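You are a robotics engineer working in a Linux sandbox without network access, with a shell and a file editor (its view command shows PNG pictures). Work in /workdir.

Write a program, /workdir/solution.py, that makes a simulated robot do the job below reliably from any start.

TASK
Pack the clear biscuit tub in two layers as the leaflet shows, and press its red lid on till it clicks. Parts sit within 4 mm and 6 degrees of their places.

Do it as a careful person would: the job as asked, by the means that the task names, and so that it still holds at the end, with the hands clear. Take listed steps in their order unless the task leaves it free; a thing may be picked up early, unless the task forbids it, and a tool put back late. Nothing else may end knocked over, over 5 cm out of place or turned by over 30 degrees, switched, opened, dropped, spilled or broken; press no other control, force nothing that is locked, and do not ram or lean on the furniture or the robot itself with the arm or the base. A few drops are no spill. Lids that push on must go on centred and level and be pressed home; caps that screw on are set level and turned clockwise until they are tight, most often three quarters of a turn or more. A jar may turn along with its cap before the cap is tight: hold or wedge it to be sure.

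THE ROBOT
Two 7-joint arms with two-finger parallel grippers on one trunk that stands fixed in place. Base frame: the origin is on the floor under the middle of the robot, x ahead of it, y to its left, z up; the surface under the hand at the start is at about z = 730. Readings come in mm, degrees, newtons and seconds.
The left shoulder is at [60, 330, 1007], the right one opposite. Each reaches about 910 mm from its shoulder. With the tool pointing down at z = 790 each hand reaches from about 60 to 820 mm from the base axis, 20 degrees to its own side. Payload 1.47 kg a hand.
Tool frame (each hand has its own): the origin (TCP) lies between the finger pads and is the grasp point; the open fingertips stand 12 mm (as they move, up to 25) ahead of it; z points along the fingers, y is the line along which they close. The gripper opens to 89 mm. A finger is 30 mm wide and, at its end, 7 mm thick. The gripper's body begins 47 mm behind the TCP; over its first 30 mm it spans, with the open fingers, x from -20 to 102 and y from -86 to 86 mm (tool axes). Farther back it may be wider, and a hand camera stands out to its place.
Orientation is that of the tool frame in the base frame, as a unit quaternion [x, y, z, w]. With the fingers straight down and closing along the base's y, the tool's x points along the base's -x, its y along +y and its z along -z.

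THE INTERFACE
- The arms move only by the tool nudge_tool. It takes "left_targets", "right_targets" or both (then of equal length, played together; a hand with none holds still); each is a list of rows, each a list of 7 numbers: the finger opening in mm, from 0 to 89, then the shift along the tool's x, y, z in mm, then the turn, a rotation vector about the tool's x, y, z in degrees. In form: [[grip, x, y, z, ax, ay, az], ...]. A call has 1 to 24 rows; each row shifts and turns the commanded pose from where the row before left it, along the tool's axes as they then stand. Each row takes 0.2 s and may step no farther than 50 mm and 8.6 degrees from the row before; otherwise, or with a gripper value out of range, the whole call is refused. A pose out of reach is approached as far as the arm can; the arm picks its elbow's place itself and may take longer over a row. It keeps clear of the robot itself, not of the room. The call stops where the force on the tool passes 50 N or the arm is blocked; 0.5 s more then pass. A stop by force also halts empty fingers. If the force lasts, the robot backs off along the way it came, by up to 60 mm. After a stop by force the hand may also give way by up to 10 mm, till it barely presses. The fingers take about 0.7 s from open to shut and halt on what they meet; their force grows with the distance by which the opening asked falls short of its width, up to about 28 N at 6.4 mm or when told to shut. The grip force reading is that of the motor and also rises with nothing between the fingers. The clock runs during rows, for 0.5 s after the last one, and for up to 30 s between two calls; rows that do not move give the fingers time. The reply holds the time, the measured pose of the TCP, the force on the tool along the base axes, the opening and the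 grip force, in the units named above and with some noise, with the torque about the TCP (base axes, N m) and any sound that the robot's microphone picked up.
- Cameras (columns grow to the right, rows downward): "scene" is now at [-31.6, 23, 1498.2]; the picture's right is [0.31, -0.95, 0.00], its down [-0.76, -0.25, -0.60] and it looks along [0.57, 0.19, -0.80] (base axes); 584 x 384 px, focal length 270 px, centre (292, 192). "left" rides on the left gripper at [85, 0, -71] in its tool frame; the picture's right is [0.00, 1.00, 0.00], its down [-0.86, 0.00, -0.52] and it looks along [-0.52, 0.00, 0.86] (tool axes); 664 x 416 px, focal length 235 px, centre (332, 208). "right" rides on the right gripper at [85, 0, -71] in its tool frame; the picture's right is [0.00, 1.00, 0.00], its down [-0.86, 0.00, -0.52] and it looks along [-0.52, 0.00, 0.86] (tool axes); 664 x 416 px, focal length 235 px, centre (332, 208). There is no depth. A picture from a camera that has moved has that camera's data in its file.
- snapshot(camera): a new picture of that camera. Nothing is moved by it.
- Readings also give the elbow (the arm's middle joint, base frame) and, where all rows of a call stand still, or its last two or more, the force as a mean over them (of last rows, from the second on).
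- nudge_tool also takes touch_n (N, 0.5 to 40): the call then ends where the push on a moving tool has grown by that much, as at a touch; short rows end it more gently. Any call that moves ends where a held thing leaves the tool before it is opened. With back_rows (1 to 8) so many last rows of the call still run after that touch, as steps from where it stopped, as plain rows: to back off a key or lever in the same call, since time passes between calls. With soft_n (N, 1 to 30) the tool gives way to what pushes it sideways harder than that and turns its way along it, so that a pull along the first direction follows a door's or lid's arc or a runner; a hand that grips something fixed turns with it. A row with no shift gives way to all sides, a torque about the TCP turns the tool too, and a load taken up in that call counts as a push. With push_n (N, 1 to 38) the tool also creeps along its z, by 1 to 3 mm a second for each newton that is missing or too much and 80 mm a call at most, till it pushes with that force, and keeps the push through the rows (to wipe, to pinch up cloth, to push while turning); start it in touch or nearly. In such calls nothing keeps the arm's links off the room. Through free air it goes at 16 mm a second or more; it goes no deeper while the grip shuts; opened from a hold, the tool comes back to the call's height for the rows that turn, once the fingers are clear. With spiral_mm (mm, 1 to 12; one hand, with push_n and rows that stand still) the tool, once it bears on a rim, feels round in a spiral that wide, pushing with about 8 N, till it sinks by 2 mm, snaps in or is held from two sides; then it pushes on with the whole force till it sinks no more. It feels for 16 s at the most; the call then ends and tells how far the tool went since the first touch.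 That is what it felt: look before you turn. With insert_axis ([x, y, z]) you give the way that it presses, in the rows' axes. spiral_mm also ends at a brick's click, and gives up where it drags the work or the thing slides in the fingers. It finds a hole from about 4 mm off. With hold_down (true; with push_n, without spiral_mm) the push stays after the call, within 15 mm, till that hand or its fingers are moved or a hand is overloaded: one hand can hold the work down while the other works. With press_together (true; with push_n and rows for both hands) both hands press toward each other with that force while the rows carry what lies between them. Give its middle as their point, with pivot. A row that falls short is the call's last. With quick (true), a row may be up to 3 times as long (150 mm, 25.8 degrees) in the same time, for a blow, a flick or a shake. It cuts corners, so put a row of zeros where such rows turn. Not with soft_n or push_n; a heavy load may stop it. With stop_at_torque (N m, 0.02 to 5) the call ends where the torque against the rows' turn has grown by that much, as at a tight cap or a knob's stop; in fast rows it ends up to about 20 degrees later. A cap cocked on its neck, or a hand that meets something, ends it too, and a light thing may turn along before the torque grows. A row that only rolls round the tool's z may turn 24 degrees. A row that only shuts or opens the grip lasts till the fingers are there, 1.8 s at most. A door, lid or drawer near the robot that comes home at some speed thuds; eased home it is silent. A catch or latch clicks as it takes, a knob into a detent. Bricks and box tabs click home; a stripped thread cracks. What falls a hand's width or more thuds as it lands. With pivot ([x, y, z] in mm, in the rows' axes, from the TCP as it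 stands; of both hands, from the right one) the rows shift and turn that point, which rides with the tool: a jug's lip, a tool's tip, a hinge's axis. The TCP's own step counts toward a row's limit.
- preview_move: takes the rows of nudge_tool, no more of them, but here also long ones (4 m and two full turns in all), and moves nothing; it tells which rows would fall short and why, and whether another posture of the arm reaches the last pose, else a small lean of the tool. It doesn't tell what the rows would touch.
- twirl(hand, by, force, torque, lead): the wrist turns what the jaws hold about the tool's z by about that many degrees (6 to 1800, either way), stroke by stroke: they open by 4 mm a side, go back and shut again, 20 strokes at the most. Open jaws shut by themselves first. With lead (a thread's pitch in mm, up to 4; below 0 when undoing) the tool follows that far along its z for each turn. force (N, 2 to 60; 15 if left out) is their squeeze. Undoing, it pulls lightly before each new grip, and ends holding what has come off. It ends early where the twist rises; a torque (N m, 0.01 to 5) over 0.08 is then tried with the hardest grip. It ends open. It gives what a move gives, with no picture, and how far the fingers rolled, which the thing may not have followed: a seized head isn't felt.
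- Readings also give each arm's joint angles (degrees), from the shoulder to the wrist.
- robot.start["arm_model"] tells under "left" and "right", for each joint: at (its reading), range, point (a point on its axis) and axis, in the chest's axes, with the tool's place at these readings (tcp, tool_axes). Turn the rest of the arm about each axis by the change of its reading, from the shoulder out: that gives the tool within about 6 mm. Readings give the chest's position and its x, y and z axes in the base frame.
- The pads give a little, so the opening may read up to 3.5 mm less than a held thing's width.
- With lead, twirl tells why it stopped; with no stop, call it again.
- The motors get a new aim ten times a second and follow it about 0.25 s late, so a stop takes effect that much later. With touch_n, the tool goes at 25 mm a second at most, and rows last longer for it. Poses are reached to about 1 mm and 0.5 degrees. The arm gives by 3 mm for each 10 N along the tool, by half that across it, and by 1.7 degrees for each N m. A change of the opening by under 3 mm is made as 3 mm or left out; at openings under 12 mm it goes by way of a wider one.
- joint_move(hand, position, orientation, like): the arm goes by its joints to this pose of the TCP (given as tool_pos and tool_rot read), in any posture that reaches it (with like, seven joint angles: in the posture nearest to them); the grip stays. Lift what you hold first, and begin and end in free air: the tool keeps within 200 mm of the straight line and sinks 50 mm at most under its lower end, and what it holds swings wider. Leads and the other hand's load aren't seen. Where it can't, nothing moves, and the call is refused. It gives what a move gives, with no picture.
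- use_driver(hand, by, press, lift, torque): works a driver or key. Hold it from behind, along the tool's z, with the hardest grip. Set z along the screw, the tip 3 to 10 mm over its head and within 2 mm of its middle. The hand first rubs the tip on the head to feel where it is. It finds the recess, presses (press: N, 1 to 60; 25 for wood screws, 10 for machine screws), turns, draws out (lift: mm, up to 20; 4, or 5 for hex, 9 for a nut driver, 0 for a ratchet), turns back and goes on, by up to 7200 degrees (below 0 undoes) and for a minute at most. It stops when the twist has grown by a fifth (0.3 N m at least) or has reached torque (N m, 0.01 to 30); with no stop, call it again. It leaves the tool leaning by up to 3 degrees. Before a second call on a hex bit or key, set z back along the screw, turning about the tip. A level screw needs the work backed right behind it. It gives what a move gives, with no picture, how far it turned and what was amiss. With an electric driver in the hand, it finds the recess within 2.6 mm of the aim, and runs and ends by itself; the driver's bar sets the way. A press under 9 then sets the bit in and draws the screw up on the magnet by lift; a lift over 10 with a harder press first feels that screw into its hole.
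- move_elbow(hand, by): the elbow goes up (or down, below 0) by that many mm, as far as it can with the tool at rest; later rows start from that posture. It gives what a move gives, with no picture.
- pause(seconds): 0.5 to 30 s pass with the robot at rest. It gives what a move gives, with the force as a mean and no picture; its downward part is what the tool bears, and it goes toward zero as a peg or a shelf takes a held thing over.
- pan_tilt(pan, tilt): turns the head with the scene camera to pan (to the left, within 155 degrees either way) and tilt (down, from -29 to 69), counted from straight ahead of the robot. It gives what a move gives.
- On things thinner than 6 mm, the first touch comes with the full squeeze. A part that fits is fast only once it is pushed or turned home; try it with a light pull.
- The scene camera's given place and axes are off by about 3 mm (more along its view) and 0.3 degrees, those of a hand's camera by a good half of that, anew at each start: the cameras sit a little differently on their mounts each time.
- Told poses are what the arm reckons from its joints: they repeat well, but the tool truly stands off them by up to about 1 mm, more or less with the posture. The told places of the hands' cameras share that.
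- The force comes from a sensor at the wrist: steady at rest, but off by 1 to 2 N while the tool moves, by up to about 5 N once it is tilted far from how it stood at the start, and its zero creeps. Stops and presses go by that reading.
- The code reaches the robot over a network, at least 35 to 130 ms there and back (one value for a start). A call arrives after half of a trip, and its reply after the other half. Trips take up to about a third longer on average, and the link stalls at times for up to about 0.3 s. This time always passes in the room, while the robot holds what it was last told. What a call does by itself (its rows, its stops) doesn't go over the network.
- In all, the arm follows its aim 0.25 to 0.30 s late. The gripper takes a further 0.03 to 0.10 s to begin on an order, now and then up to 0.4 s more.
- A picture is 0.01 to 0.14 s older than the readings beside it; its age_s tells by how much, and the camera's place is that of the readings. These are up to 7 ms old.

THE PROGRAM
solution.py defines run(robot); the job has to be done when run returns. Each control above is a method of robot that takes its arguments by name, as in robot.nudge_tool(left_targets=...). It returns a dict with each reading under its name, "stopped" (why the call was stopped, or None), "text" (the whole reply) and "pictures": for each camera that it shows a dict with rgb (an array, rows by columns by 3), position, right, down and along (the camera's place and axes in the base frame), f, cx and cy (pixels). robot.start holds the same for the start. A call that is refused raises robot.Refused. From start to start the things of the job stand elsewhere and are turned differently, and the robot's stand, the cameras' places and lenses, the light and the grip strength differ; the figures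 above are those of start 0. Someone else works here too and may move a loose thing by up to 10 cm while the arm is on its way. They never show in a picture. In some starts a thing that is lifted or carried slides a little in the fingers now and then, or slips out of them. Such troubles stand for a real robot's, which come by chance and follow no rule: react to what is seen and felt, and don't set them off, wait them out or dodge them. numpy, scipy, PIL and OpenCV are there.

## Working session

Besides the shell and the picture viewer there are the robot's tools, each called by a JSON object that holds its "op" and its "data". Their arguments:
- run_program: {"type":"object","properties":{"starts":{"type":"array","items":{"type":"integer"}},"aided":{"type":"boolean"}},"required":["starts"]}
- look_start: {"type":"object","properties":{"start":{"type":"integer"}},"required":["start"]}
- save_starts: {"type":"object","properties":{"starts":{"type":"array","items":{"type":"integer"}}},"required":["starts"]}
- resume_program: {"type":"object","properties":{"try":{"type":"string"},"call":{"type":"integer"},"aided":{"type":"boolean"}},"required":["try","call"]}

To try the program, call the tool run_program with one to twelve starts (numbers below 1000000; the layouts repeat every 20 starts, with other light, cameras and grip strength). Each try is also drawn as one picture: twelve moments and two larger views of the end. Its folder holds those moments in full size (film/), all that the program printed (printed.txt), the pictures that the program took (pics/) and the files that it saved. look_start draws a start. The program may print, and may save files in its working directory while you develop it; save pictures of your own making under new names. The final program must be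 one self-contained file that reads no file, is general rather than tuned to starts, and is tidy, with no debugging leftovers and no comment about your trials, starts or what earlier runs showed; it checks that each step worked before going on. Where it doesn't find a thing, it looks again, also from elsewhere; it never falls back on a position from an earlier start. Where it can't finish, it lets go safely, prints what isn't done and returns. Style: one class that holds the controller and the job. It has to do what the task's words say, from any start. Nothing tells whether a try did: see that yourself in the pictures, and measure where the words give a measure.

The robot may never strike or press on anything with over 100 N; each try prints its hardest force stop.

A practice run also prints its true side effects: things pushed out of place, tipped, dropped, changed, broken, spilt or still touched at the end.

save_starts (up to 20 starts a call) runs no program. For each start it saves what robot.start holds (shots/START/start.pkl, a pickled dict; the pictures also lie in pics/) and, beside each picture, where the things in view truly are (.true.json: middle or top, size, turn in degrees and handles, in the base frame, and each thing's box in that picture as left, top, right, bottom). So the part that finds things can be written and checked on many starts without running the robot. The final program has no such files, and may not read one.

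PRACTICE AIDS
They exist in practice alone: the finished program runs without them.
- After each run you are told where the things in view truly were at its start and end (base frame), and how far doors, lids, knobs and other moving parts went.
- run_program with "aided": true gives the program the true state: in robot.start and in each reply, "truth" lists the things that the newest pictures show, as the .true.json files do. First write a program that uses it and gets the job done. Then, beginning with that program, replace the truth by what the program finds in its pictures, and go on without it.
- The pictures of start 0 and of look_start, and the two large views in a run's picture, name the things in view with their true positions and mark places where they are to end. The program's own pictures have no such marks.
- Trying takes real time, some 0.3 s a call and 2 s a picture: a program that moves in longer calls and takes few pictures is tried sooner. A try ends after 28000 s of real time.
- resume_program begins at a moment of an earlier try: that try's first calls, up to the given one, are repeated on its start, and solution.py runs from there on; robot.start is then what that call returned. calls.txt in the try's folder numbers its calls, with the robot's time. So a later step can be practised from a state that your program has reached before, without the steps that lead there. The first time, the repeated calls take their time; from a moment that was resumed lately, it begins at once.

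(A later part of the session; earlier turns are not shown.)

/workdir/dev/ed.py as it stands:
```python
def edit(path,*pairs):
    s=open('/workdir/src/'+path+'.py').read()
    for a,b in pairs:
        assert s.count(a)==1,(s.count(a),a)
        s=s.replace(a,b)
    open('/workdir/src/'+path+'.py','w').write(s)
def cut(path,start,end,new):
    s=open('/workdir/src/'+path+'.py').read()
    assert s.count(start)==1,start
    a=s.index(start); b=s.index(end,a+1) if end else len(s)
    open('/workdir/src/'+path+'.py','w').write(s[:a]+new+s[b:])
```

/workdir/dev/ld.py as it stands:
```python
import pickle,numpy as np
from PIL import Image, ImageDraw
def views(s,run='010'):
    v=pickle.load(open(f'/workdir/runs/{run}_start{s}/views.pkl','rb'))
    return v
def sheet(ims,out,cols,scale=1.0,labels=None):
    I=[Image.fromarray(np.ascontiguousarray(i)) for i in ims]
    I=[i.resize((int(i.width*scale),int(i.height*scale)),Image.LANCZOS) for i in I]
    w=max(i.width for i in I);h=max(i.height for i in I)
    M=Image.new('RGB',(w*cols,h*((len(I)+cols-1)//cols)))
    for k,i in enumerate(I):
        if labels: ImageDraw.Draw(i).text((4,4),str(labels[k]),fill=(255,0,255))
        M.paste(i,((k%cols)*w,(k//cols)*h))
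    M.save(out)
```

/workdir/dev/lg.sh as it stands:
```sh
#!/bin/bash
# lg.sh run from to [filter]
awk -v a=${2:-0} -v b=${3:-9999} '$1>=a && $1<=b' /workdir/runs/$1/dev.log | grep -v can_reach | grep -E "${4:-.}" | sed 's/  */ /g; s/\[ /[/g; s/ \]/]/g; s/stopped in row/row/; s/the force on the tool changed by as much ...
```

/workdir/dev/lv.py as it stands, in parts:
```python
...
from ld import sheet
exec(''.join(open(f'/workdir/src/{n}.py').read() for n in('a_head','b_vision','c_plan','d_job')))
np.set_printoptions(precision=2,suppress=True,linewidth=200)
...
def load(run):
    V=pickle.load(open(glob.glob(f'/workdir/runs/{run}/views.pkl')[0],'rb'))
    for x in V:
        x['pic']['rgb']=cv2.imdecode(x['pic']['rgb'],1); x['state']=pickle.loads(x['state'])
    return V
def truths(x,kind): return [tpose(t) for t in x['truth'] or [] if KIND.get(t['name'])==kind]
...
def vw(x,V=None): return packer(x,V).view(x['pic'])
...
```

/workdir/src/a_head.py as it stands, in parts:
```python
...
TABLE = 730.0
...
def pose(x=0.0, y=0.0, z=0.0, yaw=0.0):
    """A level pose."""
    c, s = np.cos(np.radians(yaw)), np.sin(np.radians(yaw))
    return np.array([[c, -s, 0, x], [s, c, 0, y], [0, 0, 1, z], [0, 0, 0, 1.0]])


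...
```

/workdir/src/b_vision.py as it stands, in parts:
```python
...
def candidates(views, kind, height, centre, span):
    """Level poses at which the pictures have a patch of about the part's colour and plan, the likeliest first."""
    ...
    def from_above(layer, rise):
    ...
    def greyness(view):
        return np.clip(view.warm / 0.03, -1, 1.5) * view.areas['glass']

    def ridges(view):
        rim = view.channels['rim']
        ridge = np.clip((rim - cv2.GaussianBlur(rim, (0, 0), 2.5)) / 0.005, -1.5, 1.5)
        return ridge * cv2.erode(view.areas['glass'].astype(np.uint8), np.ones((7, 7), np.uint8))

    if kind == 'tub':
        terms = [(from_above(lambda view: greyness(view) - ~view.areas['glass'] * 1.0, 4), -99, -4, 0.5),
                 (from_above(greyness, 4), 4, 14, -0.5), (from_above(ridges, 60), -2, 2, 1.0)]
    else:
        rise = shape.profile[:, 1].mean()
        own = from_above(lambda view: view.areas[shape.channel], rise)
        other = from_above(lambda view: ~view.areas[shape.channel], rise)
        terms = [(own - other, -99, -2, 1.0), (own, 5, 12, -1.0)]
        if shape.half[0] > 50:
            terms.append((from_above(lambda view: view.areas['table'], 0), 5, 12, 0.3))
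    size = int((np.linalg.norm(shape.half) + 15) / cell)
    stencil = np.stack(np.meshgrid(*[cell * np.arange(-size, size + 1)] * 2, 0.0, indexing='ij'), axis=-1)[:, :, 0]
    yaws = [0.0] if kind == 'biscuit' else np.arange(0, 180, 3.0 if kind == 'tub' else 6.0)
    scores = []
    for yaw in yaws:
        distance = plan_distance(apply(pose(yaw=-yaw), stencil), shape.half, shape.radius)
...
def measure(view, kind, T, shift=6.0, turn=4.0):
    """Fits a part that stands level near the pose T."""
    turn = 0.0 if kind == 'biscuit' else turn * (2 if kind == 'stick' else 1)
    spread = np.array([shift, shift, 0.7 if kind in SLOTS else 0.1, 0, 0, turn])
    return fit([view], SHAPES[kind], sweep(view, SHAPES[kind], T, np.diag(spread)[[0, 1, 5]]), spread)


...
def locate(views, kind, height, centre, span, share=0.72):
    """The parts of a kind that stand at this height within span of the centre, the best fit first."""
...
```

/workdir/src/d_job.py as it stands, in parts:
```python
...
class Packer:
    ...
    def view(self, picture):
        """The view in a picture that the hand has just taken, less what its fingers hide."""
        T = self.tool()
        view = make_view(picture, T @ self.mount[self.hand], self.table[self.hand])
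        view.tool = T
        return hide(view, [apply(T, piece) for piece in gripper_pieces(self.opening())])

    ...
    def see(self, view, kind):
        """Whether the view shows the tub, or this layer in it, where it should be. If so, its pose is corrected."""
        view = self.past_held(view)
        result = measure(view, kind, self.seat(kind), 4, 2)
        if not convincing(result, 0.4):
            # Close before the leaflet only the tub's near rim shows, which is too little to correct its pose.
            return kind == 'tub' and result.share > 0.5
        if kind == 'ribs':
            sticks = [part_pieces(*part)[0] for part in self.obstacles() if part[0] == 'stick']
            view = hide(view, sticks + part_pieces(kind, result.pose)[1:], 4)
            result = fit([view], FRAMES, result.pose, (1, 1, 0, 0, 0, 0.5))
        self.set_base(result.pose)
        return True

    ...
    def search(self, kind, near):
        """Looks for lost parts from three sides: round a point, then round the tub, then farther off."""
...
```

{"op": "run_program", "data": {"starts": [401,313,11,2,208,119], "aided": true}}

```text
start 401: the program ran to its end; ended at 457 s after 302 calls; force stops 0; side effects: none; picture: runs/033_start401/film.png
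truly, at the start (base frame, mm): biscuit tub middle [563.0, 7.0, 761.0], turned -94.0 degrees; well insert middle [451.0, 213.0, 744.0], turned 72.0 degrees; ribbed insert middle [607.0, 212.0, 741.0], turned 85.0 degrees; pineapple biscuit middle [470.0, -209.0, 745.0], turned 90.0 degrees; pineapple biscuit middle [470.0, -268.0, 745.0], turned 130.0 degrees; pineapple biscuit middle [471.0, -327.0, 745.0], turned 170.0 degrees; pineapple biscuit middle [411.0, -209.0, 745.0], turned -150.0 degrees; pineapple biscuit middle [411.0, -268.0, 745.0], turned -110.0 degrees; pineapple biscuit middle [412.0, -327.0, 745.0], turned -70.0 degrees; cheese stick middle [428.0, 53.0, 741.0], turned -84.0 degrees; cheese stick middle [429.0, 6.0, 741.0], turned -93.0 degrees; cheese stick middle [429.0, -41.0, 741.0], turned -86.0 degrees; cheese stick middle [430.0, -88.0, 741.0], turned -95.0 degrees; tub lid middle [586.0, -254.0, 747.0], turned -88.0 degrees; biscuit sheet middle [441.0, -268.0, 734.0], turned -90.0 degrees; cheese stick sheet middle [429.0, -18.0, 734.0], turned -89.0 degrees
truly, at the end (base frame, mm): biscuit tub middle [564.0, 7.0, 761.0], turned -94.0 degrees; well insert middle [565.0, 5.0, 748.0], turned 86.0 degrees; ribbed insert middle [564.0, 6.0, 774.0], turned 86.0 degrees; cheese stick middle [567.0, 62.0, 773.0], turned -94.0 degrees; cheese stick middle [566.0, 29.0, 773.0], turned -94.0 degrees; cheese stick middle [559.0, -50.0, 773.0], turned -94.0 degrees; cheese stick middle [562.0, -17.0, 773.0], turned -94.0 degrees; tub lid middle [564.0, 7.0, 803.0], turned -94.0 degrees; measuring cup middle [442.0, 532.0, 750.0], turned -102.0 degrees; measuring cup middle [315.0, 533.0, 750.0], turned -96.0 degrees; measuring cup middle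 [359.0, 437.0, 750.0], turned -84.0 degrees; measuring cup middle [487.0, 435.0, 750.0], turned -90.0 degrees; barrel cap middle [500.0, -535.0, 737.0], turned 90.0 degrees; six-sided end ring middle [435.0, -630.0, 738.0], turned -90.0 degrees; measuring cup middle [563.0, 540.0, 750.0], turned -78.0 degrees; plunger knob middle [522.0, -630.0, 744.0], turned 90.0 degrees
OFF wells [-45.4  60.5] T 23 Trouble: the tub isn't where it was.
T 145 Trouble: the ribbed insert isn't where it was.
OFF ribs [-21.5   4.3] T 164 Trouble: the tub isn't where it was.
The tub is packed and its lid has clicked.
calls 302 pics 81 real 384 robot 457.1 click True

start 313: the program ran to its end; ended at 716 s after 481 calls; force stops 0; side effects: tub lid is still touched; picture: runs/033_start313/film.png
truly, at the start (base frame, mm): biscuit tub middle [751.0, 154.0, 761.0], turned 94.0 degrees; well insert middle [612.0, 410.0, 744.0], turned -92.0 degrees; ribbed insert middle [754.0, 381.0, 741.0], turned -92.0 degrees; pineapple biscuit middle [636.0, -12.0, 745.0], turned 85.0 degrees; pineapple biscuit middle [630.0, -71.0, 745.0], turned 125.0 degrees; pineapple biscuit middle [625.0, -130.0, 745.0], turned 165.0 degrees; pineapple biscuit middle [577.0, -7.0, 745.0], turned -155.0 degrees; pineapple biscuit middle [572.0, -66.0, 745.0], turned -115.0 degrees; pineapple biscuit middle [567.0, -125.0, 745.0], turned -75.0 degrees; cheese stick middle [581.0, 240.0, 741.0], turned -78.0 degrees; cheese stick middle [587.0, 194.0, 741.0], turned -87.0 degrees; cheese stick middle [592.0, 147.0, 741.0], turned -80.0 degrees; cheese stick middle [598.0, 100.0, 741.0], turned -89.0 degrees; tub lid middle [760.0, -55.0, 747.0], turned -90.0 degrees; biscuit sheet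 middle [601.0, -69.0, 734.0], turned -95.0 degrees; cheese stick sheet middle [590.0, 170.0, 734.0], turned -83.0 degrees
truly, at the end (base frame, mm): biscuit tub middle [752.0, 152.0, 761.0], turned 93.0 degrees; well insert middle [752.0, 152.0, 748.0], turned 93.0 degrees; ribbed insert middle [754.0, 152.0, 774.0], turned -87.0 degrees; cheese stick middle [755.0, 129.0, 773.0], turned -87.0 degrees; cheese stick middle [751.0, 208.0, 773.0], turned -87.0 degrees; cheese stick middle [751.0, 175.0, 773.0], turned -87.0 degrees; cheese stick middle [757.0, 96.0, 773.0], turned -87.0 degrees; tub lid middle [760.0, 124.0, 894.0], turned -76.0 degrees; leaflet middle [929.0, 170.0, 863.0], turned -90.0 degrees; cheese stick sheet middle [590.0, 170.0, 734.0], turned -83.0 degrees; biscuit sheet middle [601.0, -69.0, 734.0], turned -95.0 degrees; chilled dough roll middle [587.0, -545.0, 759.0], turned 90.0 degrees; saucer middle [587.0, -545.0, 736.0], turned 90.0 degrees; six-sided end ring middle [585.0, -430.0, 738.0], turned -90.0 degrees; plunger knob middle [672.0, -430.0, 744.0], turned 90.0 degrees; barrel cap middle [650.0, -335.0, 737.0], turned 90.0 degrees
OFF wells [-12   0] T 24 Trouble: the tub isn't where it was.
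OFF lid [  4.9 -37.8] T 275 Trouble: the tub isn't where it was.
T 310 Trouble: the tub isn't where it was.
T 344 Trouble: the tub isn't where it was.
T 378 Trouble: the tub isn't where it was.
T 413 Trouble: the tub isn't where it was.
T 446 Trouble: the tub isn't where it was.
T 481 Trouble: the tub isn't where it was.
limit
calls 481 pics 151 real 633 robot 716.3 click False

start 11: the program ran to its end; ended at 490 s after 306 calls; force stops 0; side effects: none; picture: runs/033_start11/film.png
truly, at the start (base frame, mm): biscuit tub middle [747.0, 185.0, 761.0], turned -95.0 degrees; well insert middle [574.0, 391.0, 744.0], turned -89.0 degrees; ribbed insert middle [761.0, 411.0, 741.0], turned -92.0 degrees; pineapple biscuit middle [644.0, 12.0, 745.0], turned 88.0 degrees; pineapple biscuit middle [642.0, -47.0, 745.0], turned 128.0 degrees; pineapple biscuit middle [640.0, -106.0, 745.0], turned 168.0 degrees; pineapple biscuit middle [585.0, 14.0, 745.0], turned -152.0 degrees; pineapple biscuit middle [583.0, -45.0, 745.0], turned -112.0 degrees; pineapple biscuit middle [581.0, -104.0, 745.0], turned -72.0 degrees; cheese stick middle [608.0, 249.0, 741.0], turned -86.0 degrees; cheese stick middle [608.0, 202.0, 741.0], turned -95.0 degrees; cheese stick middle [607.0, 155.0, 741.0], turned -88.0 degrees; cheese stick middle [607.0, 108.0, 741.0], turned -97.0 degrees; tub lid middle [760.0, -55.0, 747.0], turned -90.0 degrees; cheese stick sheet middle [607.0, 178.0, 734.0], turned -91.0 degrees; measuring cup middle [509.0, 637.0, 750.0], turned -84.0 degrees
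truly, at the end (base frame, mm): biscuit tub middle [749.0, 183.0, 761.0], turned -94.0 degrees; well insert middle [749.0, 182.0, 748.0], turned 86.0 degrees; ribbed insert middle [749.0, 182.0, 774.0], turned -95.0 degrees; tub lid middle [749.0, 183.0, 803.0], turned -94.0 degrees; measuring cup middle [509.0, 637.0, 750.0], turned -84.0 degrees; chilled dough roll middle [587.0, -545.0, 759.0], turned 90.0 degrees; saucer middle [587.0, -545.0, 736.0], turned 90.0 degrees; measuring cup middle [464.0, 733.0, 750.0], turned -96.0 degrees; six-sided end ring middle [585.0, -430.0, 738.0], turned -90.0 degrees; measuring cup middle [637.0, 635.0, 750.0], turned -90.0 degrees; measuring cup middle [592.0, 732.0, 750.0], turned -102.0 degrees; plunger knob middle [672.0, -430.0, 744.0], turned 90.0 degrees; barrel cap middle [650.0, -335.0, 737.0], turned 90.0 degrees; press stand middle [715.0, -610.0, 749.0], turned -90.0 degrees
OFF wells [-12   0] T 26 Trouble: the tub isn't where it was.
OFF biscuit [-46.5  -0.7] T 73 Trouble: the tub isn't where it was.
The tub is packed and its lid has clicked.
calls 306 pics 79 real 397 robot 490.2 click True

start 2: the program ran to its end; ended at 993 s after 738 calls; force stops 0; side effects: tub lid is still touched; picture: runs/033_start2/film.png
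truly, at the start (base frame, mm): biscuit tub middle [627.0, 113.0, 761.0], turned 93.0 degrees; well insert middle [484.0, 310.0, 744.0], turned -92.0 degrees; ribbed insert middle [637.0, 340.0, 741.0], turned -104.0 degrees; pineapple biscuit middle [542.0, -80.0, 745.0], turned 88.0 degrees; pineapple biscuit middle [540.0, -139.0, 745.0], turned 128.0 degrees; pineapple biscuit middle [539.0, -198.0, 745.0], turned 168.0 degrees; pineapple biscuit middle [483.0, -78.0, 745.0], turned -152.0 degrees; pineapple biscuit middle [482.0, -137.0, 745.0], turned -112.0 degrees; pineapple biscuit middle [480.0, -196.0, 745.0], turned -72.0 degrees; cheese stick middle [488.0, 178.0, 741.0], turned -81.0 degrees; cheese stick middle [491.0, 131.0, 741.0], turned -90.0 degrees; cheese stick middle [494.0, 85.0, 741.0], turned -83.0 degrees; cheese stick middle [497.0, 38.0, 741.0], turned -92.0 degrees; tub lid middle [660.0, -105.0, 747.0], turned -90.0 degrees; biscuit sheet middle [511.0, -138.0, 734.0], turned -92.0 degrees; cheese stick sheet middle [493.0, 108.0, 734.0], turned -86.0 degrees
truly, at the end (base frame, mm): biscuit tub middle [628.0, 117.0, 761.0], turned 93.0 degrees; well insert middle [628.0, 118.0, 748.0], turned -87.0 degrees; ribbed insert middle [629.0, 117.0, 774.0], turned 93.0 degrees; cheese stick middle [626.0, 173.0, 773.0], turned -87.0 degrees; cheese stick middle [627.0, 141.0, 773.0], turned -87.0 degrees; cheese stick middle [630.0, 94.0, 773.0], turned -87.0 degrees; cheese stick middle [633.0, 60.0, 773.0], turned -87.0 degrees; tub lid middle [581.0, 115.0, 814.0], turned -86.0 degrees; cheese stick sheet middle [493.0, 108.0, 734.0], turned -86.0 degrees; leaflet middle [829.0, 120.0, 863.0], turned -90.0 degrees; measuring cup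 middle [409.0, 587.0, 750.0], turned -84.0 degrees; biscuit sheet middle [511.0, -138.0, 734.0], turned -92.0 degrees; measuring cup middle [537.0, 585.0, 750.0], turned -90.0 degrees; measuring cup middle [365.0, 683.0, 750.0], turned -96.0 degrees; measuring cup middle [492.0, 682.0, 750.0], turned -102.0 degrees; measuring cup middle [613.0, 690.0, 750.0], turned -78.0 degrees
OFF wells [ 4.  96.2] T 24 Trouble: the tub isn't where it was.
OFF lid [-36.9   4.3] T 264 Trouble: the tub isn't where it was.
T 379 Trouble: the lid catches above its place.
T 485 Trouble: the lid catches above its place.
T 496 Trouble: the lid isn't where it was.
T 596 Trouble: the lid catches above its place.
T 701 Trouble: the lid catches above its place.
limit
calls 738 pics 151 real 960 robot 992.9 click False

start 208: the program ran to its end; ended at 482 s after 300 calls; force stops 0; side effects: none; picture: runs/033_start208/film.png
truly, at the start (base frame, mm): biscuit tub middle [608.0, 157.0, 761.0], turned -91.0 degrees; well insert middle [450.0, 358.0, 744.0], turned -82.0 degrees; ribbed insert middle [603.0, 437.0, 741.0], turned 76.0 degrees; pineapple biscuit middle [488.0, -76.0, 745.0], turned 84.0 degrees; pineapple biscuit middle [482.0, -134.0, 745.0], turned 124.0 degrees; pineapple biscuit middle [477.0, -193.0, 745.0], turned 164.0 degrees; pineapple biscuit middle [430.0, -70.0, 745.0], turned -156.0 degrees; pineapple biscuit middle [424.0, -128.0, 745.0], turned -116.0 degrees; pineapple biscuit middle [418.0, -187.0, 745.0], turned -76.0 degrees; cheese stick middle [458.0, 184.0, 741.0], turned -99.0 degrees; cheese stick middle [447.0, 138.0, 741.0], turned -108.0 degrees; cheese stick middle [436.0, 93.0, 741.0], turned -101.0 degrees;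 cheese stick middle [424.0, 47.0, 741.0], turned -110.0 degrees; tub lid middle [610.0, -105.0, 747.0], turned -90.0 degrees; biscuit sheet middle [453.0, -131.0, 734.0], turned -96.0 degrees; cheese stick sheet middle [441.0, 116.0, 734.0], turned -104.0 degrees
truly, at the end (base frame, mm): biscuit tub middle [609.0, 157.0, 761.0], turned -91.0 degrees; well insert middle [609.0, 156.0, 748.0], turned -91.0 degrees; ribbed insert middle [610.0, 158.0, 774.0], turned -91.0 degrees; tub lid middle [609.0, 157.0, 803.0], turned -91.0 degrees; chilled dough roll middle [437.0, -595.0, 759.0], turned 90.0 degrees; measuring cup middle [360.0, 587.0, 750.0], turned -84.0 degrees; six-sided end ring middle [435.0, -480.0, 738.0], turned -90.0 degrees; measuring cup middle [487.0, 585.0, 750.0], turned -90.0 degrees; saucer middle [437.0, -595.0, 736.0], turned 90.0 degrees; plunger knob middle [522.0, -480.0, 744.0], turned 90.0 degrees; measuring cup middle [442.0, 682.0, 750.0], turned -102.0 degrees; measuring cup middle [315.0, 683.0, 750.0], turned -96.0 degrees; barrel cap middle [500.0, -385.0, 737.0], turned 90.0 degrees; press barrel middle [600.0, -395.0, 780.0], turned 90.0 degrees; plunger middle [600.0, -480.0, 776.0], turned 90.0 degrees; measuring cup middle [564.0, 690.0, 750.0], turned -78.0 degrees
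T 16 Trouble: the well insert isn't where it was.
OFF wells [-12   0] T 36 Trouble: the tub isn't where it was.
OFF stick [11.4 41.2] T 195 Trouble: the tub isn't where it was.
The tub is packed and its lid has clicked.
calls 300 pics 82 real 407 robot 481.5 click True

start 119: the program ran to its end; ended at 601 s after 407 calls; force stops 0; side effects: none; picture: runs/033_start119/film.png
truly, at the start (base frame, mm): biscuit tub middle [562.0, -62.0, 761.0], turned -92.0 degrees; well insert middle [448.0, 188.0, 744.0], turned -93.0 degrees; ribbed insert middle [584.0, 188.0, 741.0], turned -87.0 degrees; pineapple biscuit middle [463.0, -209.0, 745.0], turned 91.0 degrees; pineapple biscuit middle [463.0, -268.0, 745.0], turned 131.0 degrees; pineapple biscuit middle [464.0, -327.0, 745.0], turned 171.0 degrees; pineapple biscuit middle [404.0, -210.0, 745.0], turned -149.0 degrees; pineapple biscuit middle [405.0, -269.0, 745.0], turned -109.0 degrees; pineapple biscuit middle [405.0, -328.0, 745.0], turned -69.0 degrees; cheese stick middle [416.0, 53.0, 741.0], turned -77.0 degrees; cheese stick middle [422.0, 7.0, 741.0], turned -86.0 degrees; cheese stick middle [428.0, -40.0, 741.0], turned -79.0 degrees; cheese stick middle [435.0, -87.0, 741.0], turned -88.0 degrees; tub lid middle [616.0, -262.0, 747.0], turned -97.0 degrees; cheese stick sheet middle [425.0, -17.0, 734.0], turned -82.0 degrees; biscuit sheet middle [434.0, -269.0, 734.0], turned -89.0 degrees
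truly, at the end (base frame, mm): biscuit tub middle [562.0, -64.0, 761.0], turned -93.0 degrees; well insert middle [563.0, -64.0, 748.0], turned -93.0 degrees; ribbed insert middle [563.0, -64.0, 774.0], turned -93.0 degrees; cheese stick middle [562.0, -88.0, 773.0], turned -93.0 degrees; cheese stick middle [565.0, -41.0, 773.0], turned -93.0 degrees; cheese stick middle [566.0, -9.0, 773.0], turned -93.0 degrees; cheese stick middle [559.0, -122.0, 773.0], turned -93.0 degrees; tub lid middle [562.0, -63.0, 803.0], turned -93.0 degrees; measuring cup middle [442.0, 532.0, 750.0], turned -102.0 degrees; measuring cup middle [359.0, 437.0, 750.0], turned -84.0 degrees; measuring cup middle [315.0, 533.0, 750.0], turned -96.0 degrees; measuring cup middle [487.0, 435.0, 750.0], turned -90.0 degrees; barrel cap middle [500.0, -535.0, 737.0], turned 90.0 degrees; six-sided end ring middle [435.0, -630.0, 738.0], turned -90.0 degrees; measuring cup middle [563.0, 540.0, 750.0], turned -78.0 degrees; plunger knob middle [522.0, -630.0, 744.0], turned 90.0 degrees
OFF wells [ 3.2 25.1] T 112 Trouble: the well insert catches above its place.
T 177 Trouble: the pineapple biscuit isn't where it was.
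OFF ribs [-98.3  18. ] T 255 Trouble: the tub isn't where it was.
T 276 Trouble: the ribbed insert slipped out of the fingers.
The tub is packed and its lid has clicked.
calls 407 pics 98 real 496 robot 600.5 click True
```

```bash
cd /workdir && dev/lg.sh 033_start313 272 310 'snap|fit|locate|inspect|TROUBLE|OFF' | head -40; echo; dev/lg.sh 033_start2 262 310 'snap|fit|locate|inspect|TROUBLE|OFF|lower' | head -36; grep -h -B3 "tub isn't" runs/025_start4/dev.log runs/026_start230/dev.log runs/028_start1/dev.log | grep -E "fit|TROUBLE" | cut -c1-100
```

```text
273 snap 71 l [766.4 113.7 893.2] [13.5 25.2 0.]
273 fit lid 1 [770.8 114.9 854.3] y-76.2 t0.2 sh 0.73/0.59 vis 0.86 dbt 0.59 ERR [-3.2 -0.1 -0.7] -0.2 tilt 0
273 fit tub 1 [760.6 119. 730.] y-78.5 t0.0 sh 0.07/0.07 vis 0.68 dbt 1.03 ERR [8.6 -33. 0.] 8.5 tilt 0
275 snap 72 l [751.6 122.1 914.8] [14. 25.3 -0.1]
275 fit lid 1 [756.1 123.1 875.9] y-75.7 t0.2 sh 0.74/0.59 vis 0.86 dbt 0.55 ERR [-2.9 -0.9 -0.1] 0.3 tilt 0
275 fit tub 1 [762.7 110.7 730.] y-74.6 t0.0 sh 0.03/0.03 vis 0.69 dbt 0.72 ERR [10.7 -41.3 -0.] 12.4 tilt 0
275 TROUBLE the tub isn't where it was
281 snap 73 l [757. 113.5 850.2] [0.2 20.1 -0.]
281 fit ribs 1 [759.8 118.6 763.] y-79.3 t0.0 sh 0.12/0.08 vis 1.00 dbt 0.45 ERR [5.8 -33.4 -0.] 7.7 tilt 0
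283 snap 74 l [727.6 114.3 900.2] [-0.4 10.2 0.1]
283 locate ribs 0 []
285 snap 75 l [737.7 144.2 879.3] [0.2 9.8 -0.1]
285 fit ribs 1 [760.1 117.8 763.] y-80.9 t0.0 sh 0.21/0.16 vis 1.00 dbt 0.36 ERR [6.1 -34.2 -0.] 6.1 tilt 0
287 snap 76 l [707.2 173.9 900.5] [-0.1 10. 0.]
287 locate ribs 0 []
289 snap 77 l [738.6 84.1 880.] [-0. 19.9 0.1]
289 fit ribs 1 [758.2 120. 763.] y-79.9 t0.0 sh 0.16/0.16 vis 1.00 dbt 0.38 ERR [4.2 -32. 0.] 7.1 tilt 0
291 snap 78 l [707.4 53.4 900.4] [-0.1 10.4 0.]
291 locate ribs 1 [(599, -48, 763, 0.84)]
293 snap 79 l [584.2 -23.5 880.1] [0.3 -0.5 -0.1]
293 fit ribs 1 [590.6 -40.4 763.] y82.9 t0.0 sh 0.22/0.03 vis 1.00 dbt 0.78 ERR [-163.4 -192.4 -0.] -10.1 tilt 0
295 snap 80 l [758.1 114.7 931.] [0. 20.3 0.]
295 fit ribs 1 [760. 119.8 763.] y-79.4 t0.0 sh 0.13/0.12 vis 1.00 dbt 0.51 ERR [6. -32.2 -0.] 7.6 tilt 0
297 snap 81 l [727.4 113.1 900.2] [-0. 9.8 0.1]
297 locate ribs 0 []
297 inspect ('lid', set(), [array([758.5, -53.4, 730.])])
300 snap 82 l [751.8 -53.5 828.1] [0.2 25.3 0.1]
300 fit lid 1 [761.7 -52.7 730.] y90.1 t0.0 sh 0.93/0.92 vis 1.00 dbt 0.13 ERR [-1.3 0.3 -0.] 0.1 tilt 0
302 snap 83 l [756. -52.3 791.8] [0.2 25. 0.1]
302 fit lid 1 [760.9 -52.8 729.9] y90.1 t0.0 sh 0.88/0.87 vis 0.92 dbt 0.17 ERR [-2.1 0.2 -0.1] 0.1 tilt 0
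302 fit lid 2 [761.8 -52.9 729.6] y90.1 t0.0 sh 0.80/0.70 vis 0.96 dbt 0.08 ERR [-1.2 0.1 -0.4] 0.1 tilt 0
302 fit lid 2 [761.6 -52.5 730.] y90.1 t0.0 sh 0.72/0.70 vis 0.96 dbt 0.09 ERR [-1.4 0.5 -0.] 0.1 tilt 0
308 snap 84 l [767.7 113. 894.1] [13.5 25.4 0.1]
308 fit lid 1 [771.2 114.2 855.] y-76.5 t0.6 sh 0.75/0.61 vis 0.86 dbt 0.56 ERR [-2.8 0.2 -0.] 0.5 tilt 1
308 fit tub 1 [759.7 118.8 730.] y-78.7 t0.0 sh 0.04/0.03 vis 0.69 dbt 0.87 ERR [7.7 -33.2 0.] 8.3 tilt 0
310 snap 85 l [752.8 122.7 914.7] [13.4 24.9 0.2]
310 fit lid 1 [755.9 124. 875.5] y-76.6 t0.7 sh 0.75/0.60 vis 0.86 dbt 0.55 ERR [-3.1 -0. 0.5] 0.4 tilt 1
310 fit tub 1 [760.3 110.1 730.] y-75.3 t0.0 sh 0.05/0.03 vis 0.69 dbt 0.53 ERR [8.3 -41.9 -0.] 11.7 tilt 0
310 TROUBLE the tub isn't where it was

262 snap 65 l [616.7 119. 867.3] [-1.7 14.9 -0.1]
262 fit lid 1 [618.8 118.9 829.7] y-91.5 t0.4 sh 0.74/0.58 vis 0.84 dbt 0.47 ERR [-2.2 -0.1 0.7] 0.5 tilt 0
262 fit tub 1 [591.5 123.2 730.] y-90.9 t0.0 sh 0.06/0.00 vis 0.63 dbt 3.29 ERR [-35.5 10.2 -0.] -2.9 tilt 0
264 snap 66 l [602.3 129.3 888.3] [-2.2 15.1 -0.1]
264 fit lid 1 [604.5 129.4 850.7] y-92.0 t0.5 sh 0.74/0.60 vis 0.84 dbt 0.46 ERR [-1.5 0.4 0.7] -0.0 tilt 0
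264 fit tub 1 [586.5 119.8 730.] y-90.1 t0.0 sh 0.08/0.00 vis 0.62 dbt 4.00 ERR [-40.5 6.8 0.] -2.1 tilt 0
264 TROUBLE the tub isn't where it was
266 lower h -0.1 xy [1. -0.5] F [-0.2, 0.2, 1.2] M [-0.07, 0.03, -0.02]
270 snap 67 l [591.2 118.4 850.] [-0.3 -0. 0.]
270 fit ribs 1 [585.3 112.6 763.] y-88.2 t0.0 sh 0.38/0.27 vis 0.99 dbt 0.19 ERR [-42.7 -1.4 -0.] -1.2 tilt 0
272 snap 68 l [560.3 118.3 899.8] [0.3 -0. 0.]
272 locate ribs 1 [(753, 156, 763, 0.45)]
274 snap 69 l [708.6 181.6 880.1] [-0.1 -0.1 0.1]
274 fit ribs 1 [744.2 154.6 763.] y92.5 t0.0 sh 0.28/0.14 vis 0.94 dbt 0.51 ERR [116.2 40.6 0.] -0.5 tilt 0
276 snap 70 l [570.1 148.4 879.6] [-0.1 -0. 0.]
276 fit ribs 1 [583.6 112.8 763.] y-88.3 t0.0 sh 0.38/0.28 vis 0.97 dbt 0.22 ERR [-44.4 -1.2 -0.] -1.3 tilt 0
278 snap 71 l [540.6 178.7 900.1] [-0.1 -0. 0.]
278 locate ribs 0 []
280 snap 72 l [570.6 88.5 879.9] [-0.1 -0. 0.1]
280 fit ribs 1 [583.8 112.9 763.] y-88.8 t0.0 sh 0.31/0.21 vis 1.00 dbt 0.25 ERR [-44.2 -1.1 -0.] -1.8 tilt 0
282 snap 73 l [540.7 58.8 900.2] [0.3 0. 0.1]
282 locate ribs 0 []
284 snap 74 l [589.5 119.1 929.8] [-0.1 0.1 -0.3]
284 fit ribs 1 [587.2 113.2 763.] y-88.3 t0.0 sh 0.41/0.31 vis 1.00 dbt 0.23 ERR [-40.8 -0.8 -0.] -1.3 tilt 0
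284 fit other 1 [587.2 113.3 763.] y-88.4 t0.0 sh 0.11/0.00 vis 0.40 dbt 1.00 
284 inspect ('lid', set(), [array([657.7, -103.9, 730.])])
288 snap 75 r [656.4 -104.2 823.7] [0.3 5. -0.1]
288 fit lid 1 [659. -104.6 729.9] y90.9 t0.0 sh 1.00/1.00 vis 0.89 dbt 0.12 ERR [-1. 0.4 -0.1] -0.1 tilt 0
290 snap 76 r [658.1 -104. 789.4] [0.8 5.2 -0.]
290 fit lid 1 [659. -104.3 729.9] y90.8 t0.0 sh 0.96/0.94 vis 0.82 dbt 0.09 ERR [-1. 0.7 -0.1] -0.2 tilt 0
290 fit lid 2 [659. -104.4 729.8] y90.9 t0.0 sh 0.98/0.97 vis 0.86 dbt 0.07 ERR [-1. 0.6 -0.2] -0.1 tilt 0
290 fit lid 2 [659. -104.3 730.] y90.9 t0.0 sh 0.96/0.95 vis 0.86 dbt 0.08 ERR [-1. 0.7 -0.] -0.1 tilt 0
292 lower h 0.5 xy [0.1 -0.3] F [-0.2, 0.7, -0.1] M [-0.1, -0.02, -0.01]
295 snap 77 r [617.5 113.9 841.5] [1.3 4.9 0.2]
295 fit lid 1 [617.9 114.1 806.] y-89.0 t0.1 sh 0.88/0.86 vis 0.80 dbt 0.48 ERR [-2.1 1.1 -0.] -0.0 tilt 0
295 fit tub 1 [589. 110.2 730.] y-86.2 t0.0 sh 0.65/0.07 vis 0.73 dbt 0.50 ERR [-38. -2.8 0.] 1.8 tilt 0
272     fit stick 1 [593.2 -11.8 825.8] y-166.0 t0.2 sh 0.53/0.20 vis 0.81 dbt 0.59 ERR [ 0.2 -0.8 -
272     fit ribs 1 [603.1   0.3 763. ] y-76.4 t0.0 sh 0.74/0.18 vis 0.79 dbt 0.50 ERR [ 0.1  0.3 -0.
272 TROUBLE the tub isn't where it was
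22     fit wells 1 [632.5  66.8 825.9] y94.7 t1.8 sh 0.91/0.88 vis 0.77 dbt 0.94 
22     fit tub 1 [681.9  39.7 730. ] y-83.3 t0.0 sh 0.08/0.04 vis 0.68 dbt 0.48 
22 TROUBLE the tub isn't where it was
24     fit wells 1 [562.   32.5 826.2] y86.3 t0.4 sh 0.96/0.94 vis 0.79 dbt 0.56 ERR [ 0.  -0.5  0.2
24     fit tub 1 [565.2   9.8 730. ] y-92.9 t0.0 sh 0.04/0.03 vis 0.37 dbt 1.88 ERR [-6.8 53.8  0. ]
24 TROUBLE the tub isn't where it was
```

```bash
cd /workdir && cat runs/02[6-9]_*/dev.log runs/030_*/dev.log | awk '/fit ribs 1/{r=$0} /fit other/ && r!="" {match(r,/sh [0-9.]+\/[0-9.]+/); a=substr(r,RSTART+3,RLENGTH-3); match($0,/sh [0-9.]+\/[0-9.]+ vis [0-9.]+/); print substr($0,RSTART+3,RLENGTH-3), a} !/fit ribs 1/{r=""}' > /tmp/fr; wc -l < /tmp/fr; sort /tmp/fr | head -8 | tr '\n' ';'; echo; sort /tmp/fr | awk 'NR%40==0{printf "%s; ",$0}'; cat > /tmp/v.py <<'EOF'
exec(open('/workdir/dev/lv.py').read().split("if __name__")[0])
ims=[]
for run,i in (('033_start313',74),('033_start2',68)):
    V=load(run); x=V[i]; v=vw(x,V)
    a=np.zeros_like(x['pic']['rgb']); a[v.areas['white']]=(255,255,255); a[v.areas['stick']]=(255,160,0); a[v.areas['table']]=(0,120,0)
    ims+=[x['pic']['rgb'][::-1,::-1],a[::-1,::-1]]
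    T=truths(x,'ribs')[0]; r=measure(v,'ribs',T); print(r.share,r.both,[ (c[:2,3]-T[:2,3]).round() for c in candidates([v],'ribs',763,x['tool'][:2,3]+(30,0),(170,190))])
sheet(ims,'/tmp/m.png',2,0.9,range(4))
EOF
python3 /tmp/v.py
```

```text
452
0.00/0.00 vis 0.00 0.80/0.67;0.00/0.00 vis 0.00 0.91/0.85;0.00/0.00 vis 0.01 0.65/0.53;0.00/0.00 vis 0.01 0.79/0.66;0.20/0.00 vis 0.03 0.75/0.61;0.25/0.00 vis 0.02 0.81/0.69;0.25/0.00 vis 0.02 0.81/0.69;0.33/0.00 vis 0.02 0.76/0.61;
0.53/0.49 vis 1.00 1.00/1.00; 0.61/0.58 vis 1.00 0.99/0.98; 0.68/0.66 vis 0.21 0.82/0.69; 0.73/0.67 vis 0.36 0.85/0.66; 0.79/0.73 vis 0.75 1.00/1.00; 0.82/0.81 vis 0.35 0.89/0.77; 0.87/0.83 vis 0.54 1.00/1.00; 0.92/0.85 vis 0.85 0.99/0.99; 0.95/0.94 vis 0.93 0.71/0.50; 0.97/0.96 vis 0.86 0.96/0.95; 1.00/1.00 vis 0.15 0.74/0.59; 0.9969796367075251 0.9962562070483386 []
0.9454611416520744 0.890878777474603 [array([125., -21.]), array([125.,  39.])]
```

View /tmp/m.png

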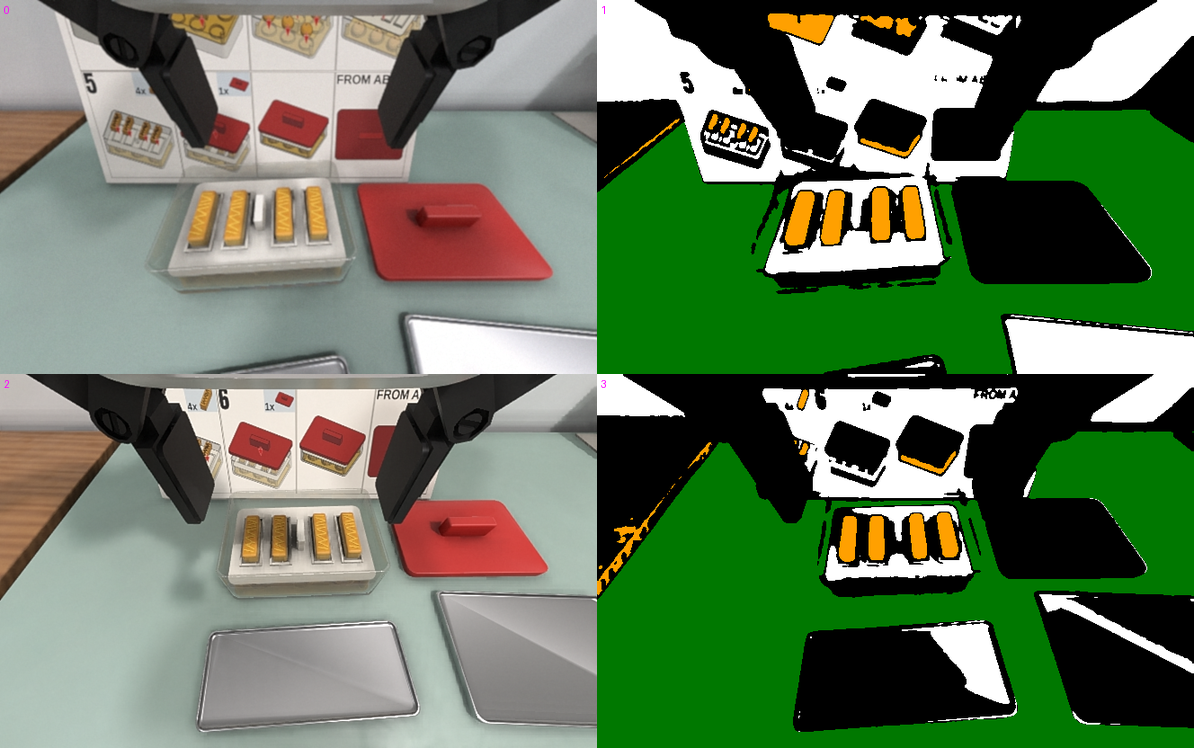

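```bash
cd /workdir && python3 - <<'EOF'
import re,glob,numpy as np
from collections import defaultdict
R=defaultdict(list)
for f in glob.glob('/workdir/runs/02[5-9]_*/dev.log')+glob.glob('/workdir/runs/03*/dev.log'):
    for l in open(f):
        m=re.search(r'fit (wells|ribs|lid) 1 \[ *(\S+) +(\S+) +(\S+) *\] y\S+ t0.0 sh (\S+)/(\S+) vis (\S+) dbt (\S+) ERR \[ *(\S+) +(\S+) +(\S+) *\]',l)
        if m and abs(float(m[4])-{'wells':734,'ribs':763,'lid':785.5}[m[1]])<0.6:
            e=np.hypot(float(m[9]),float(m[10])); R[m[1],bool(e<4)].append((float(m[5]),float(m[6]),float(m[7])))
for k,a in sorted(R.items()):
    a=sorted(a); print(k,len(a),a[:7] if k[1] else a[-5:])
EOF
```

```text
('lid', False) 6 [(0.0, 0.0, 0.94), (0.01, 0.0, 0.84), (0.01, 0.01, 0.81), (0.02, 0.0, 0.88), (0.22, 0.0, 0.83)]
('lid', True) 42 [(0.8, 0.7, 1.0), (0.82, 0.71, 0.87), (0.83, 0.72, 0.83), (0.84, 0.74, 0.86), (0.87, 0.8, 0.86), (0.87, 0.85, 0.96), (0.88, 0.85, 1.0)]
('ribs', False) 43 [(0.41, 0.31, 1.0), (0.42, 0.31, 1.0), (0.43, 0.35, 1.0), (0.45, 0.39, 1.0), (0.46, 0.43, 1.0)]
('ribs', True) 299 [(0.66, 0.5, 1.0), (0.7, 0.56, 0.68), (0.72, 0.5, 1.0), (0.72, 0.54, 0.64), (0.73, 0.17, 0.76), (0.73, 0.55, 0.67), (0.73, 0.62, 0.61)]
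('wells', False) 5 [(0.03, 0.0, 1.0), (0.16, 0.09, 1.0), (0.19, 0.12, 0.7), (0.2, 0.13, 0.71), (0.25, 0.03, 1.0)]
('wells', True) 557 [(0.42, 0.38, 0.83), (0.42, 0.41, 1.0), (0.46, 0.44, 1.0), (0.47, 0.42, 0.9), (0.51, 0.46, 0.72), (0.52, 0.51, 0.73), (0.54, 0.46, 1.0)]
```

```bash
cd /workdir && cat > /tmp/e6.py <<'EOF'
exec(open('/workdir/dev/ed.py').read())
edit('b_vision',
('''    if kind == 'tub':
        terms = [(from_above(lambda view: greyness''','''    def patch(view):
        if kind == 'ribs' and height > TABLE:         # in the tub, sticks and their shadows may cover half of it
            return view.areas['white'] | (cv2.dilate(view.areas['stick'].astype(np.uint8), np.ones((15, 15))) > 0)
        return view.areas[shape.channel]

    if kind == 'tub':
        terms = [(from_above(lambda view: greyness'''),
('''        own = from_above(lambda view: view.areas[shape.channel], rise)
        other = from_above(lambda view: ~view.areas[shape.channel], rise)
''','''        own, other = from_above(patch, rise), from_above(lambda view: ~patch(view), rise)
'''))
edit('d_job',
('''        if kind == 'ribs':
            sticks =''','''        if kind == 'ribs':
            if result.share < 0.55:                   # its ribs, and the sticks on it, may pass for half an outline
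                return False
            sticks ='''))
EOF
python3 /tmp/e6.py; cat > /tmp/t.py <<'EOF'
exec(open('/workdir/dev/lv.py').read().split("if __name__")[0])
import os
for d in sorted(glob.glob('/workdir/runs/02[69]_*')+glob.glob('/workdir/runs/03[03]_*')):
    run=os.path.basename(d); V=load(run); out=[]
    # empty-handed views from above with the ribs in the tub and sticks on them
    c=[x for x in V if x['state']['filled']['ribs'] and not x['state']['held'] and 'inspect' in x['where'] and not x['state']['filled']['lid'] and 'close' not in x['where']]
    for x in (c[-3:] if run in('033_start2','033_start313') else c[-1:]):
        v=vw(x,V); T=(truths(x,'ribs') or [x['state']['base']])[0]
        R=locate([v],'ribs',763,T[:2,3]+(20,-30),(170,190),0.42)
        out+=['%.0f %.2f'%(np.linalg.norm((R[0].pose-T)[:2,3]),R[0].share) if R else 'NONE']
    print(run[4:],out,end='; ')
EOF
python3 /tmp/t.py
```

```text
start200 ['1 0.98']; start203 ['1 0.99']; start208 ['1 0.99']; start212 ['1 1.00']; start214 ['0 1.00']; start215 ['0 0.99']; start217 ['1 0.99']; start218 ['1 0.99']; start230 ['1 0.99']; start231 ['0 1.00']; start233 ['1 0.79']; start245 ['0 1.00']; start1 ['1 0.99']; start11 ['0 1.00']; start12 ['1 0.98']; start13 ['1 0.99']; start15 ['1 0.99']; start18 []; start2 ['1 0.99']; start8 ['1 0.99']; start10 ['NONE']; start14 ['158 0.81']; start17 ['NONE']; start3 ['NONE']; start4 ['NONE']; start7 ['NONE']; start11 ['1 1.00']; start119 ['1 0.97']; start2 ['157 0.94', '157 0.87', '159 0.95']; start208 ['1 0.99']; start313 ['NONE', '1 1.00', '1 1.00']; start401 ['0 0.99']; 
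```

```bash
cd /workdir && cat > /tmp/t.py <<'EOF'
exec(open('/workdir/dev/lv.py').read().split("if __name__")[0])
for run,T0 in (('033_start2',(628,114)),('033_start313',(754,152))):
    V=load(run)
    c=[(i,x) for i,x in enumerate(V) if x['state']['filled']['stick'] and 'find_base' in x['where']][:9]
    for i,x in c:
        v=vw(x,V)
        R=locate([v],'ribs',763,x['tool'][:2,3]+(30,0),(170,190),0.42)
        C=candidates([v],'ribs',763,x['tool'][:2,3]+(30,0),(170,190))
        print(run[4:],i,(x['tool'][:3,3]-(*T0,730)).round(),[(*(r.pose[:2,3]-T0).round().astype(int).tolist(),round(float(r.share),2)) for r in R],[tuple((c[:2,3]-T0).round().astype(int).tolist()) for c in C])
EOF
python3 /tmp/t.py
```

```text
start2 68 [-68.   4. 170.] [(-1, 0, 0.95), (125, 42, 0.44)] [(2, 0), (125, -21), (125, 39)]
start2 69 [ 81.  68. 150.] [(-1, 1, 1.0)] [(4, 4), (265, 13)]
start2 71 [-87.  65. 170.] [(-1, 0, 1.0), (36, -23, 0.42)] [(1, 1), (34, 19), (-137, 1), (34, -23)]
start2 73 [-87. -55. 170.] [(-1, 0, 0.98)] [(4, 1), (34, -20)]
start313 74 [-26. -38. 170.] [(-1, 0, 1.0)] [(-1, 0)]
start313 76 [-47.  22. 170.] [(-1, 1, 0.98)] [(-4, 3), (119, -42), (74, -27), (95, -39)]
start313 78 [-47. -99. 170.] [(-1, 0, 0.99), (-155, -200, 0.84), (25, -24, 0.46)] [(-1, 2), (-151, -202), (74, -28), (26, -28), (149, -28), (-4, 89)]
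start313 79 [-170. -176.  150.] [] []
start313 81 [-27. -39. 170.] [(-1, 0, 1.0), (25, -23, 0.45)] [(-2, -1), (25, -25)]
start313 87 [-27. -38. 170.] [(-1, 0, 1.0)] [(-2, 0)]
start313 89 [-47.  22. 170.] [(-1, 1, 0.98)] [(-4, 0), (119, -42), (74, -21), (95, -39)]
start313 91 [-47. -97. 170.] [(-1, 0, 0.99), (-155, -200, 0.83), (25, -23, 0.46)] [(-1, 1), (-151, -203), (74, -29), (26, -26), (149, -29), (-4, 91)]
start313 92 [-170. -176.  150.] [] [(-306, -150)]
```

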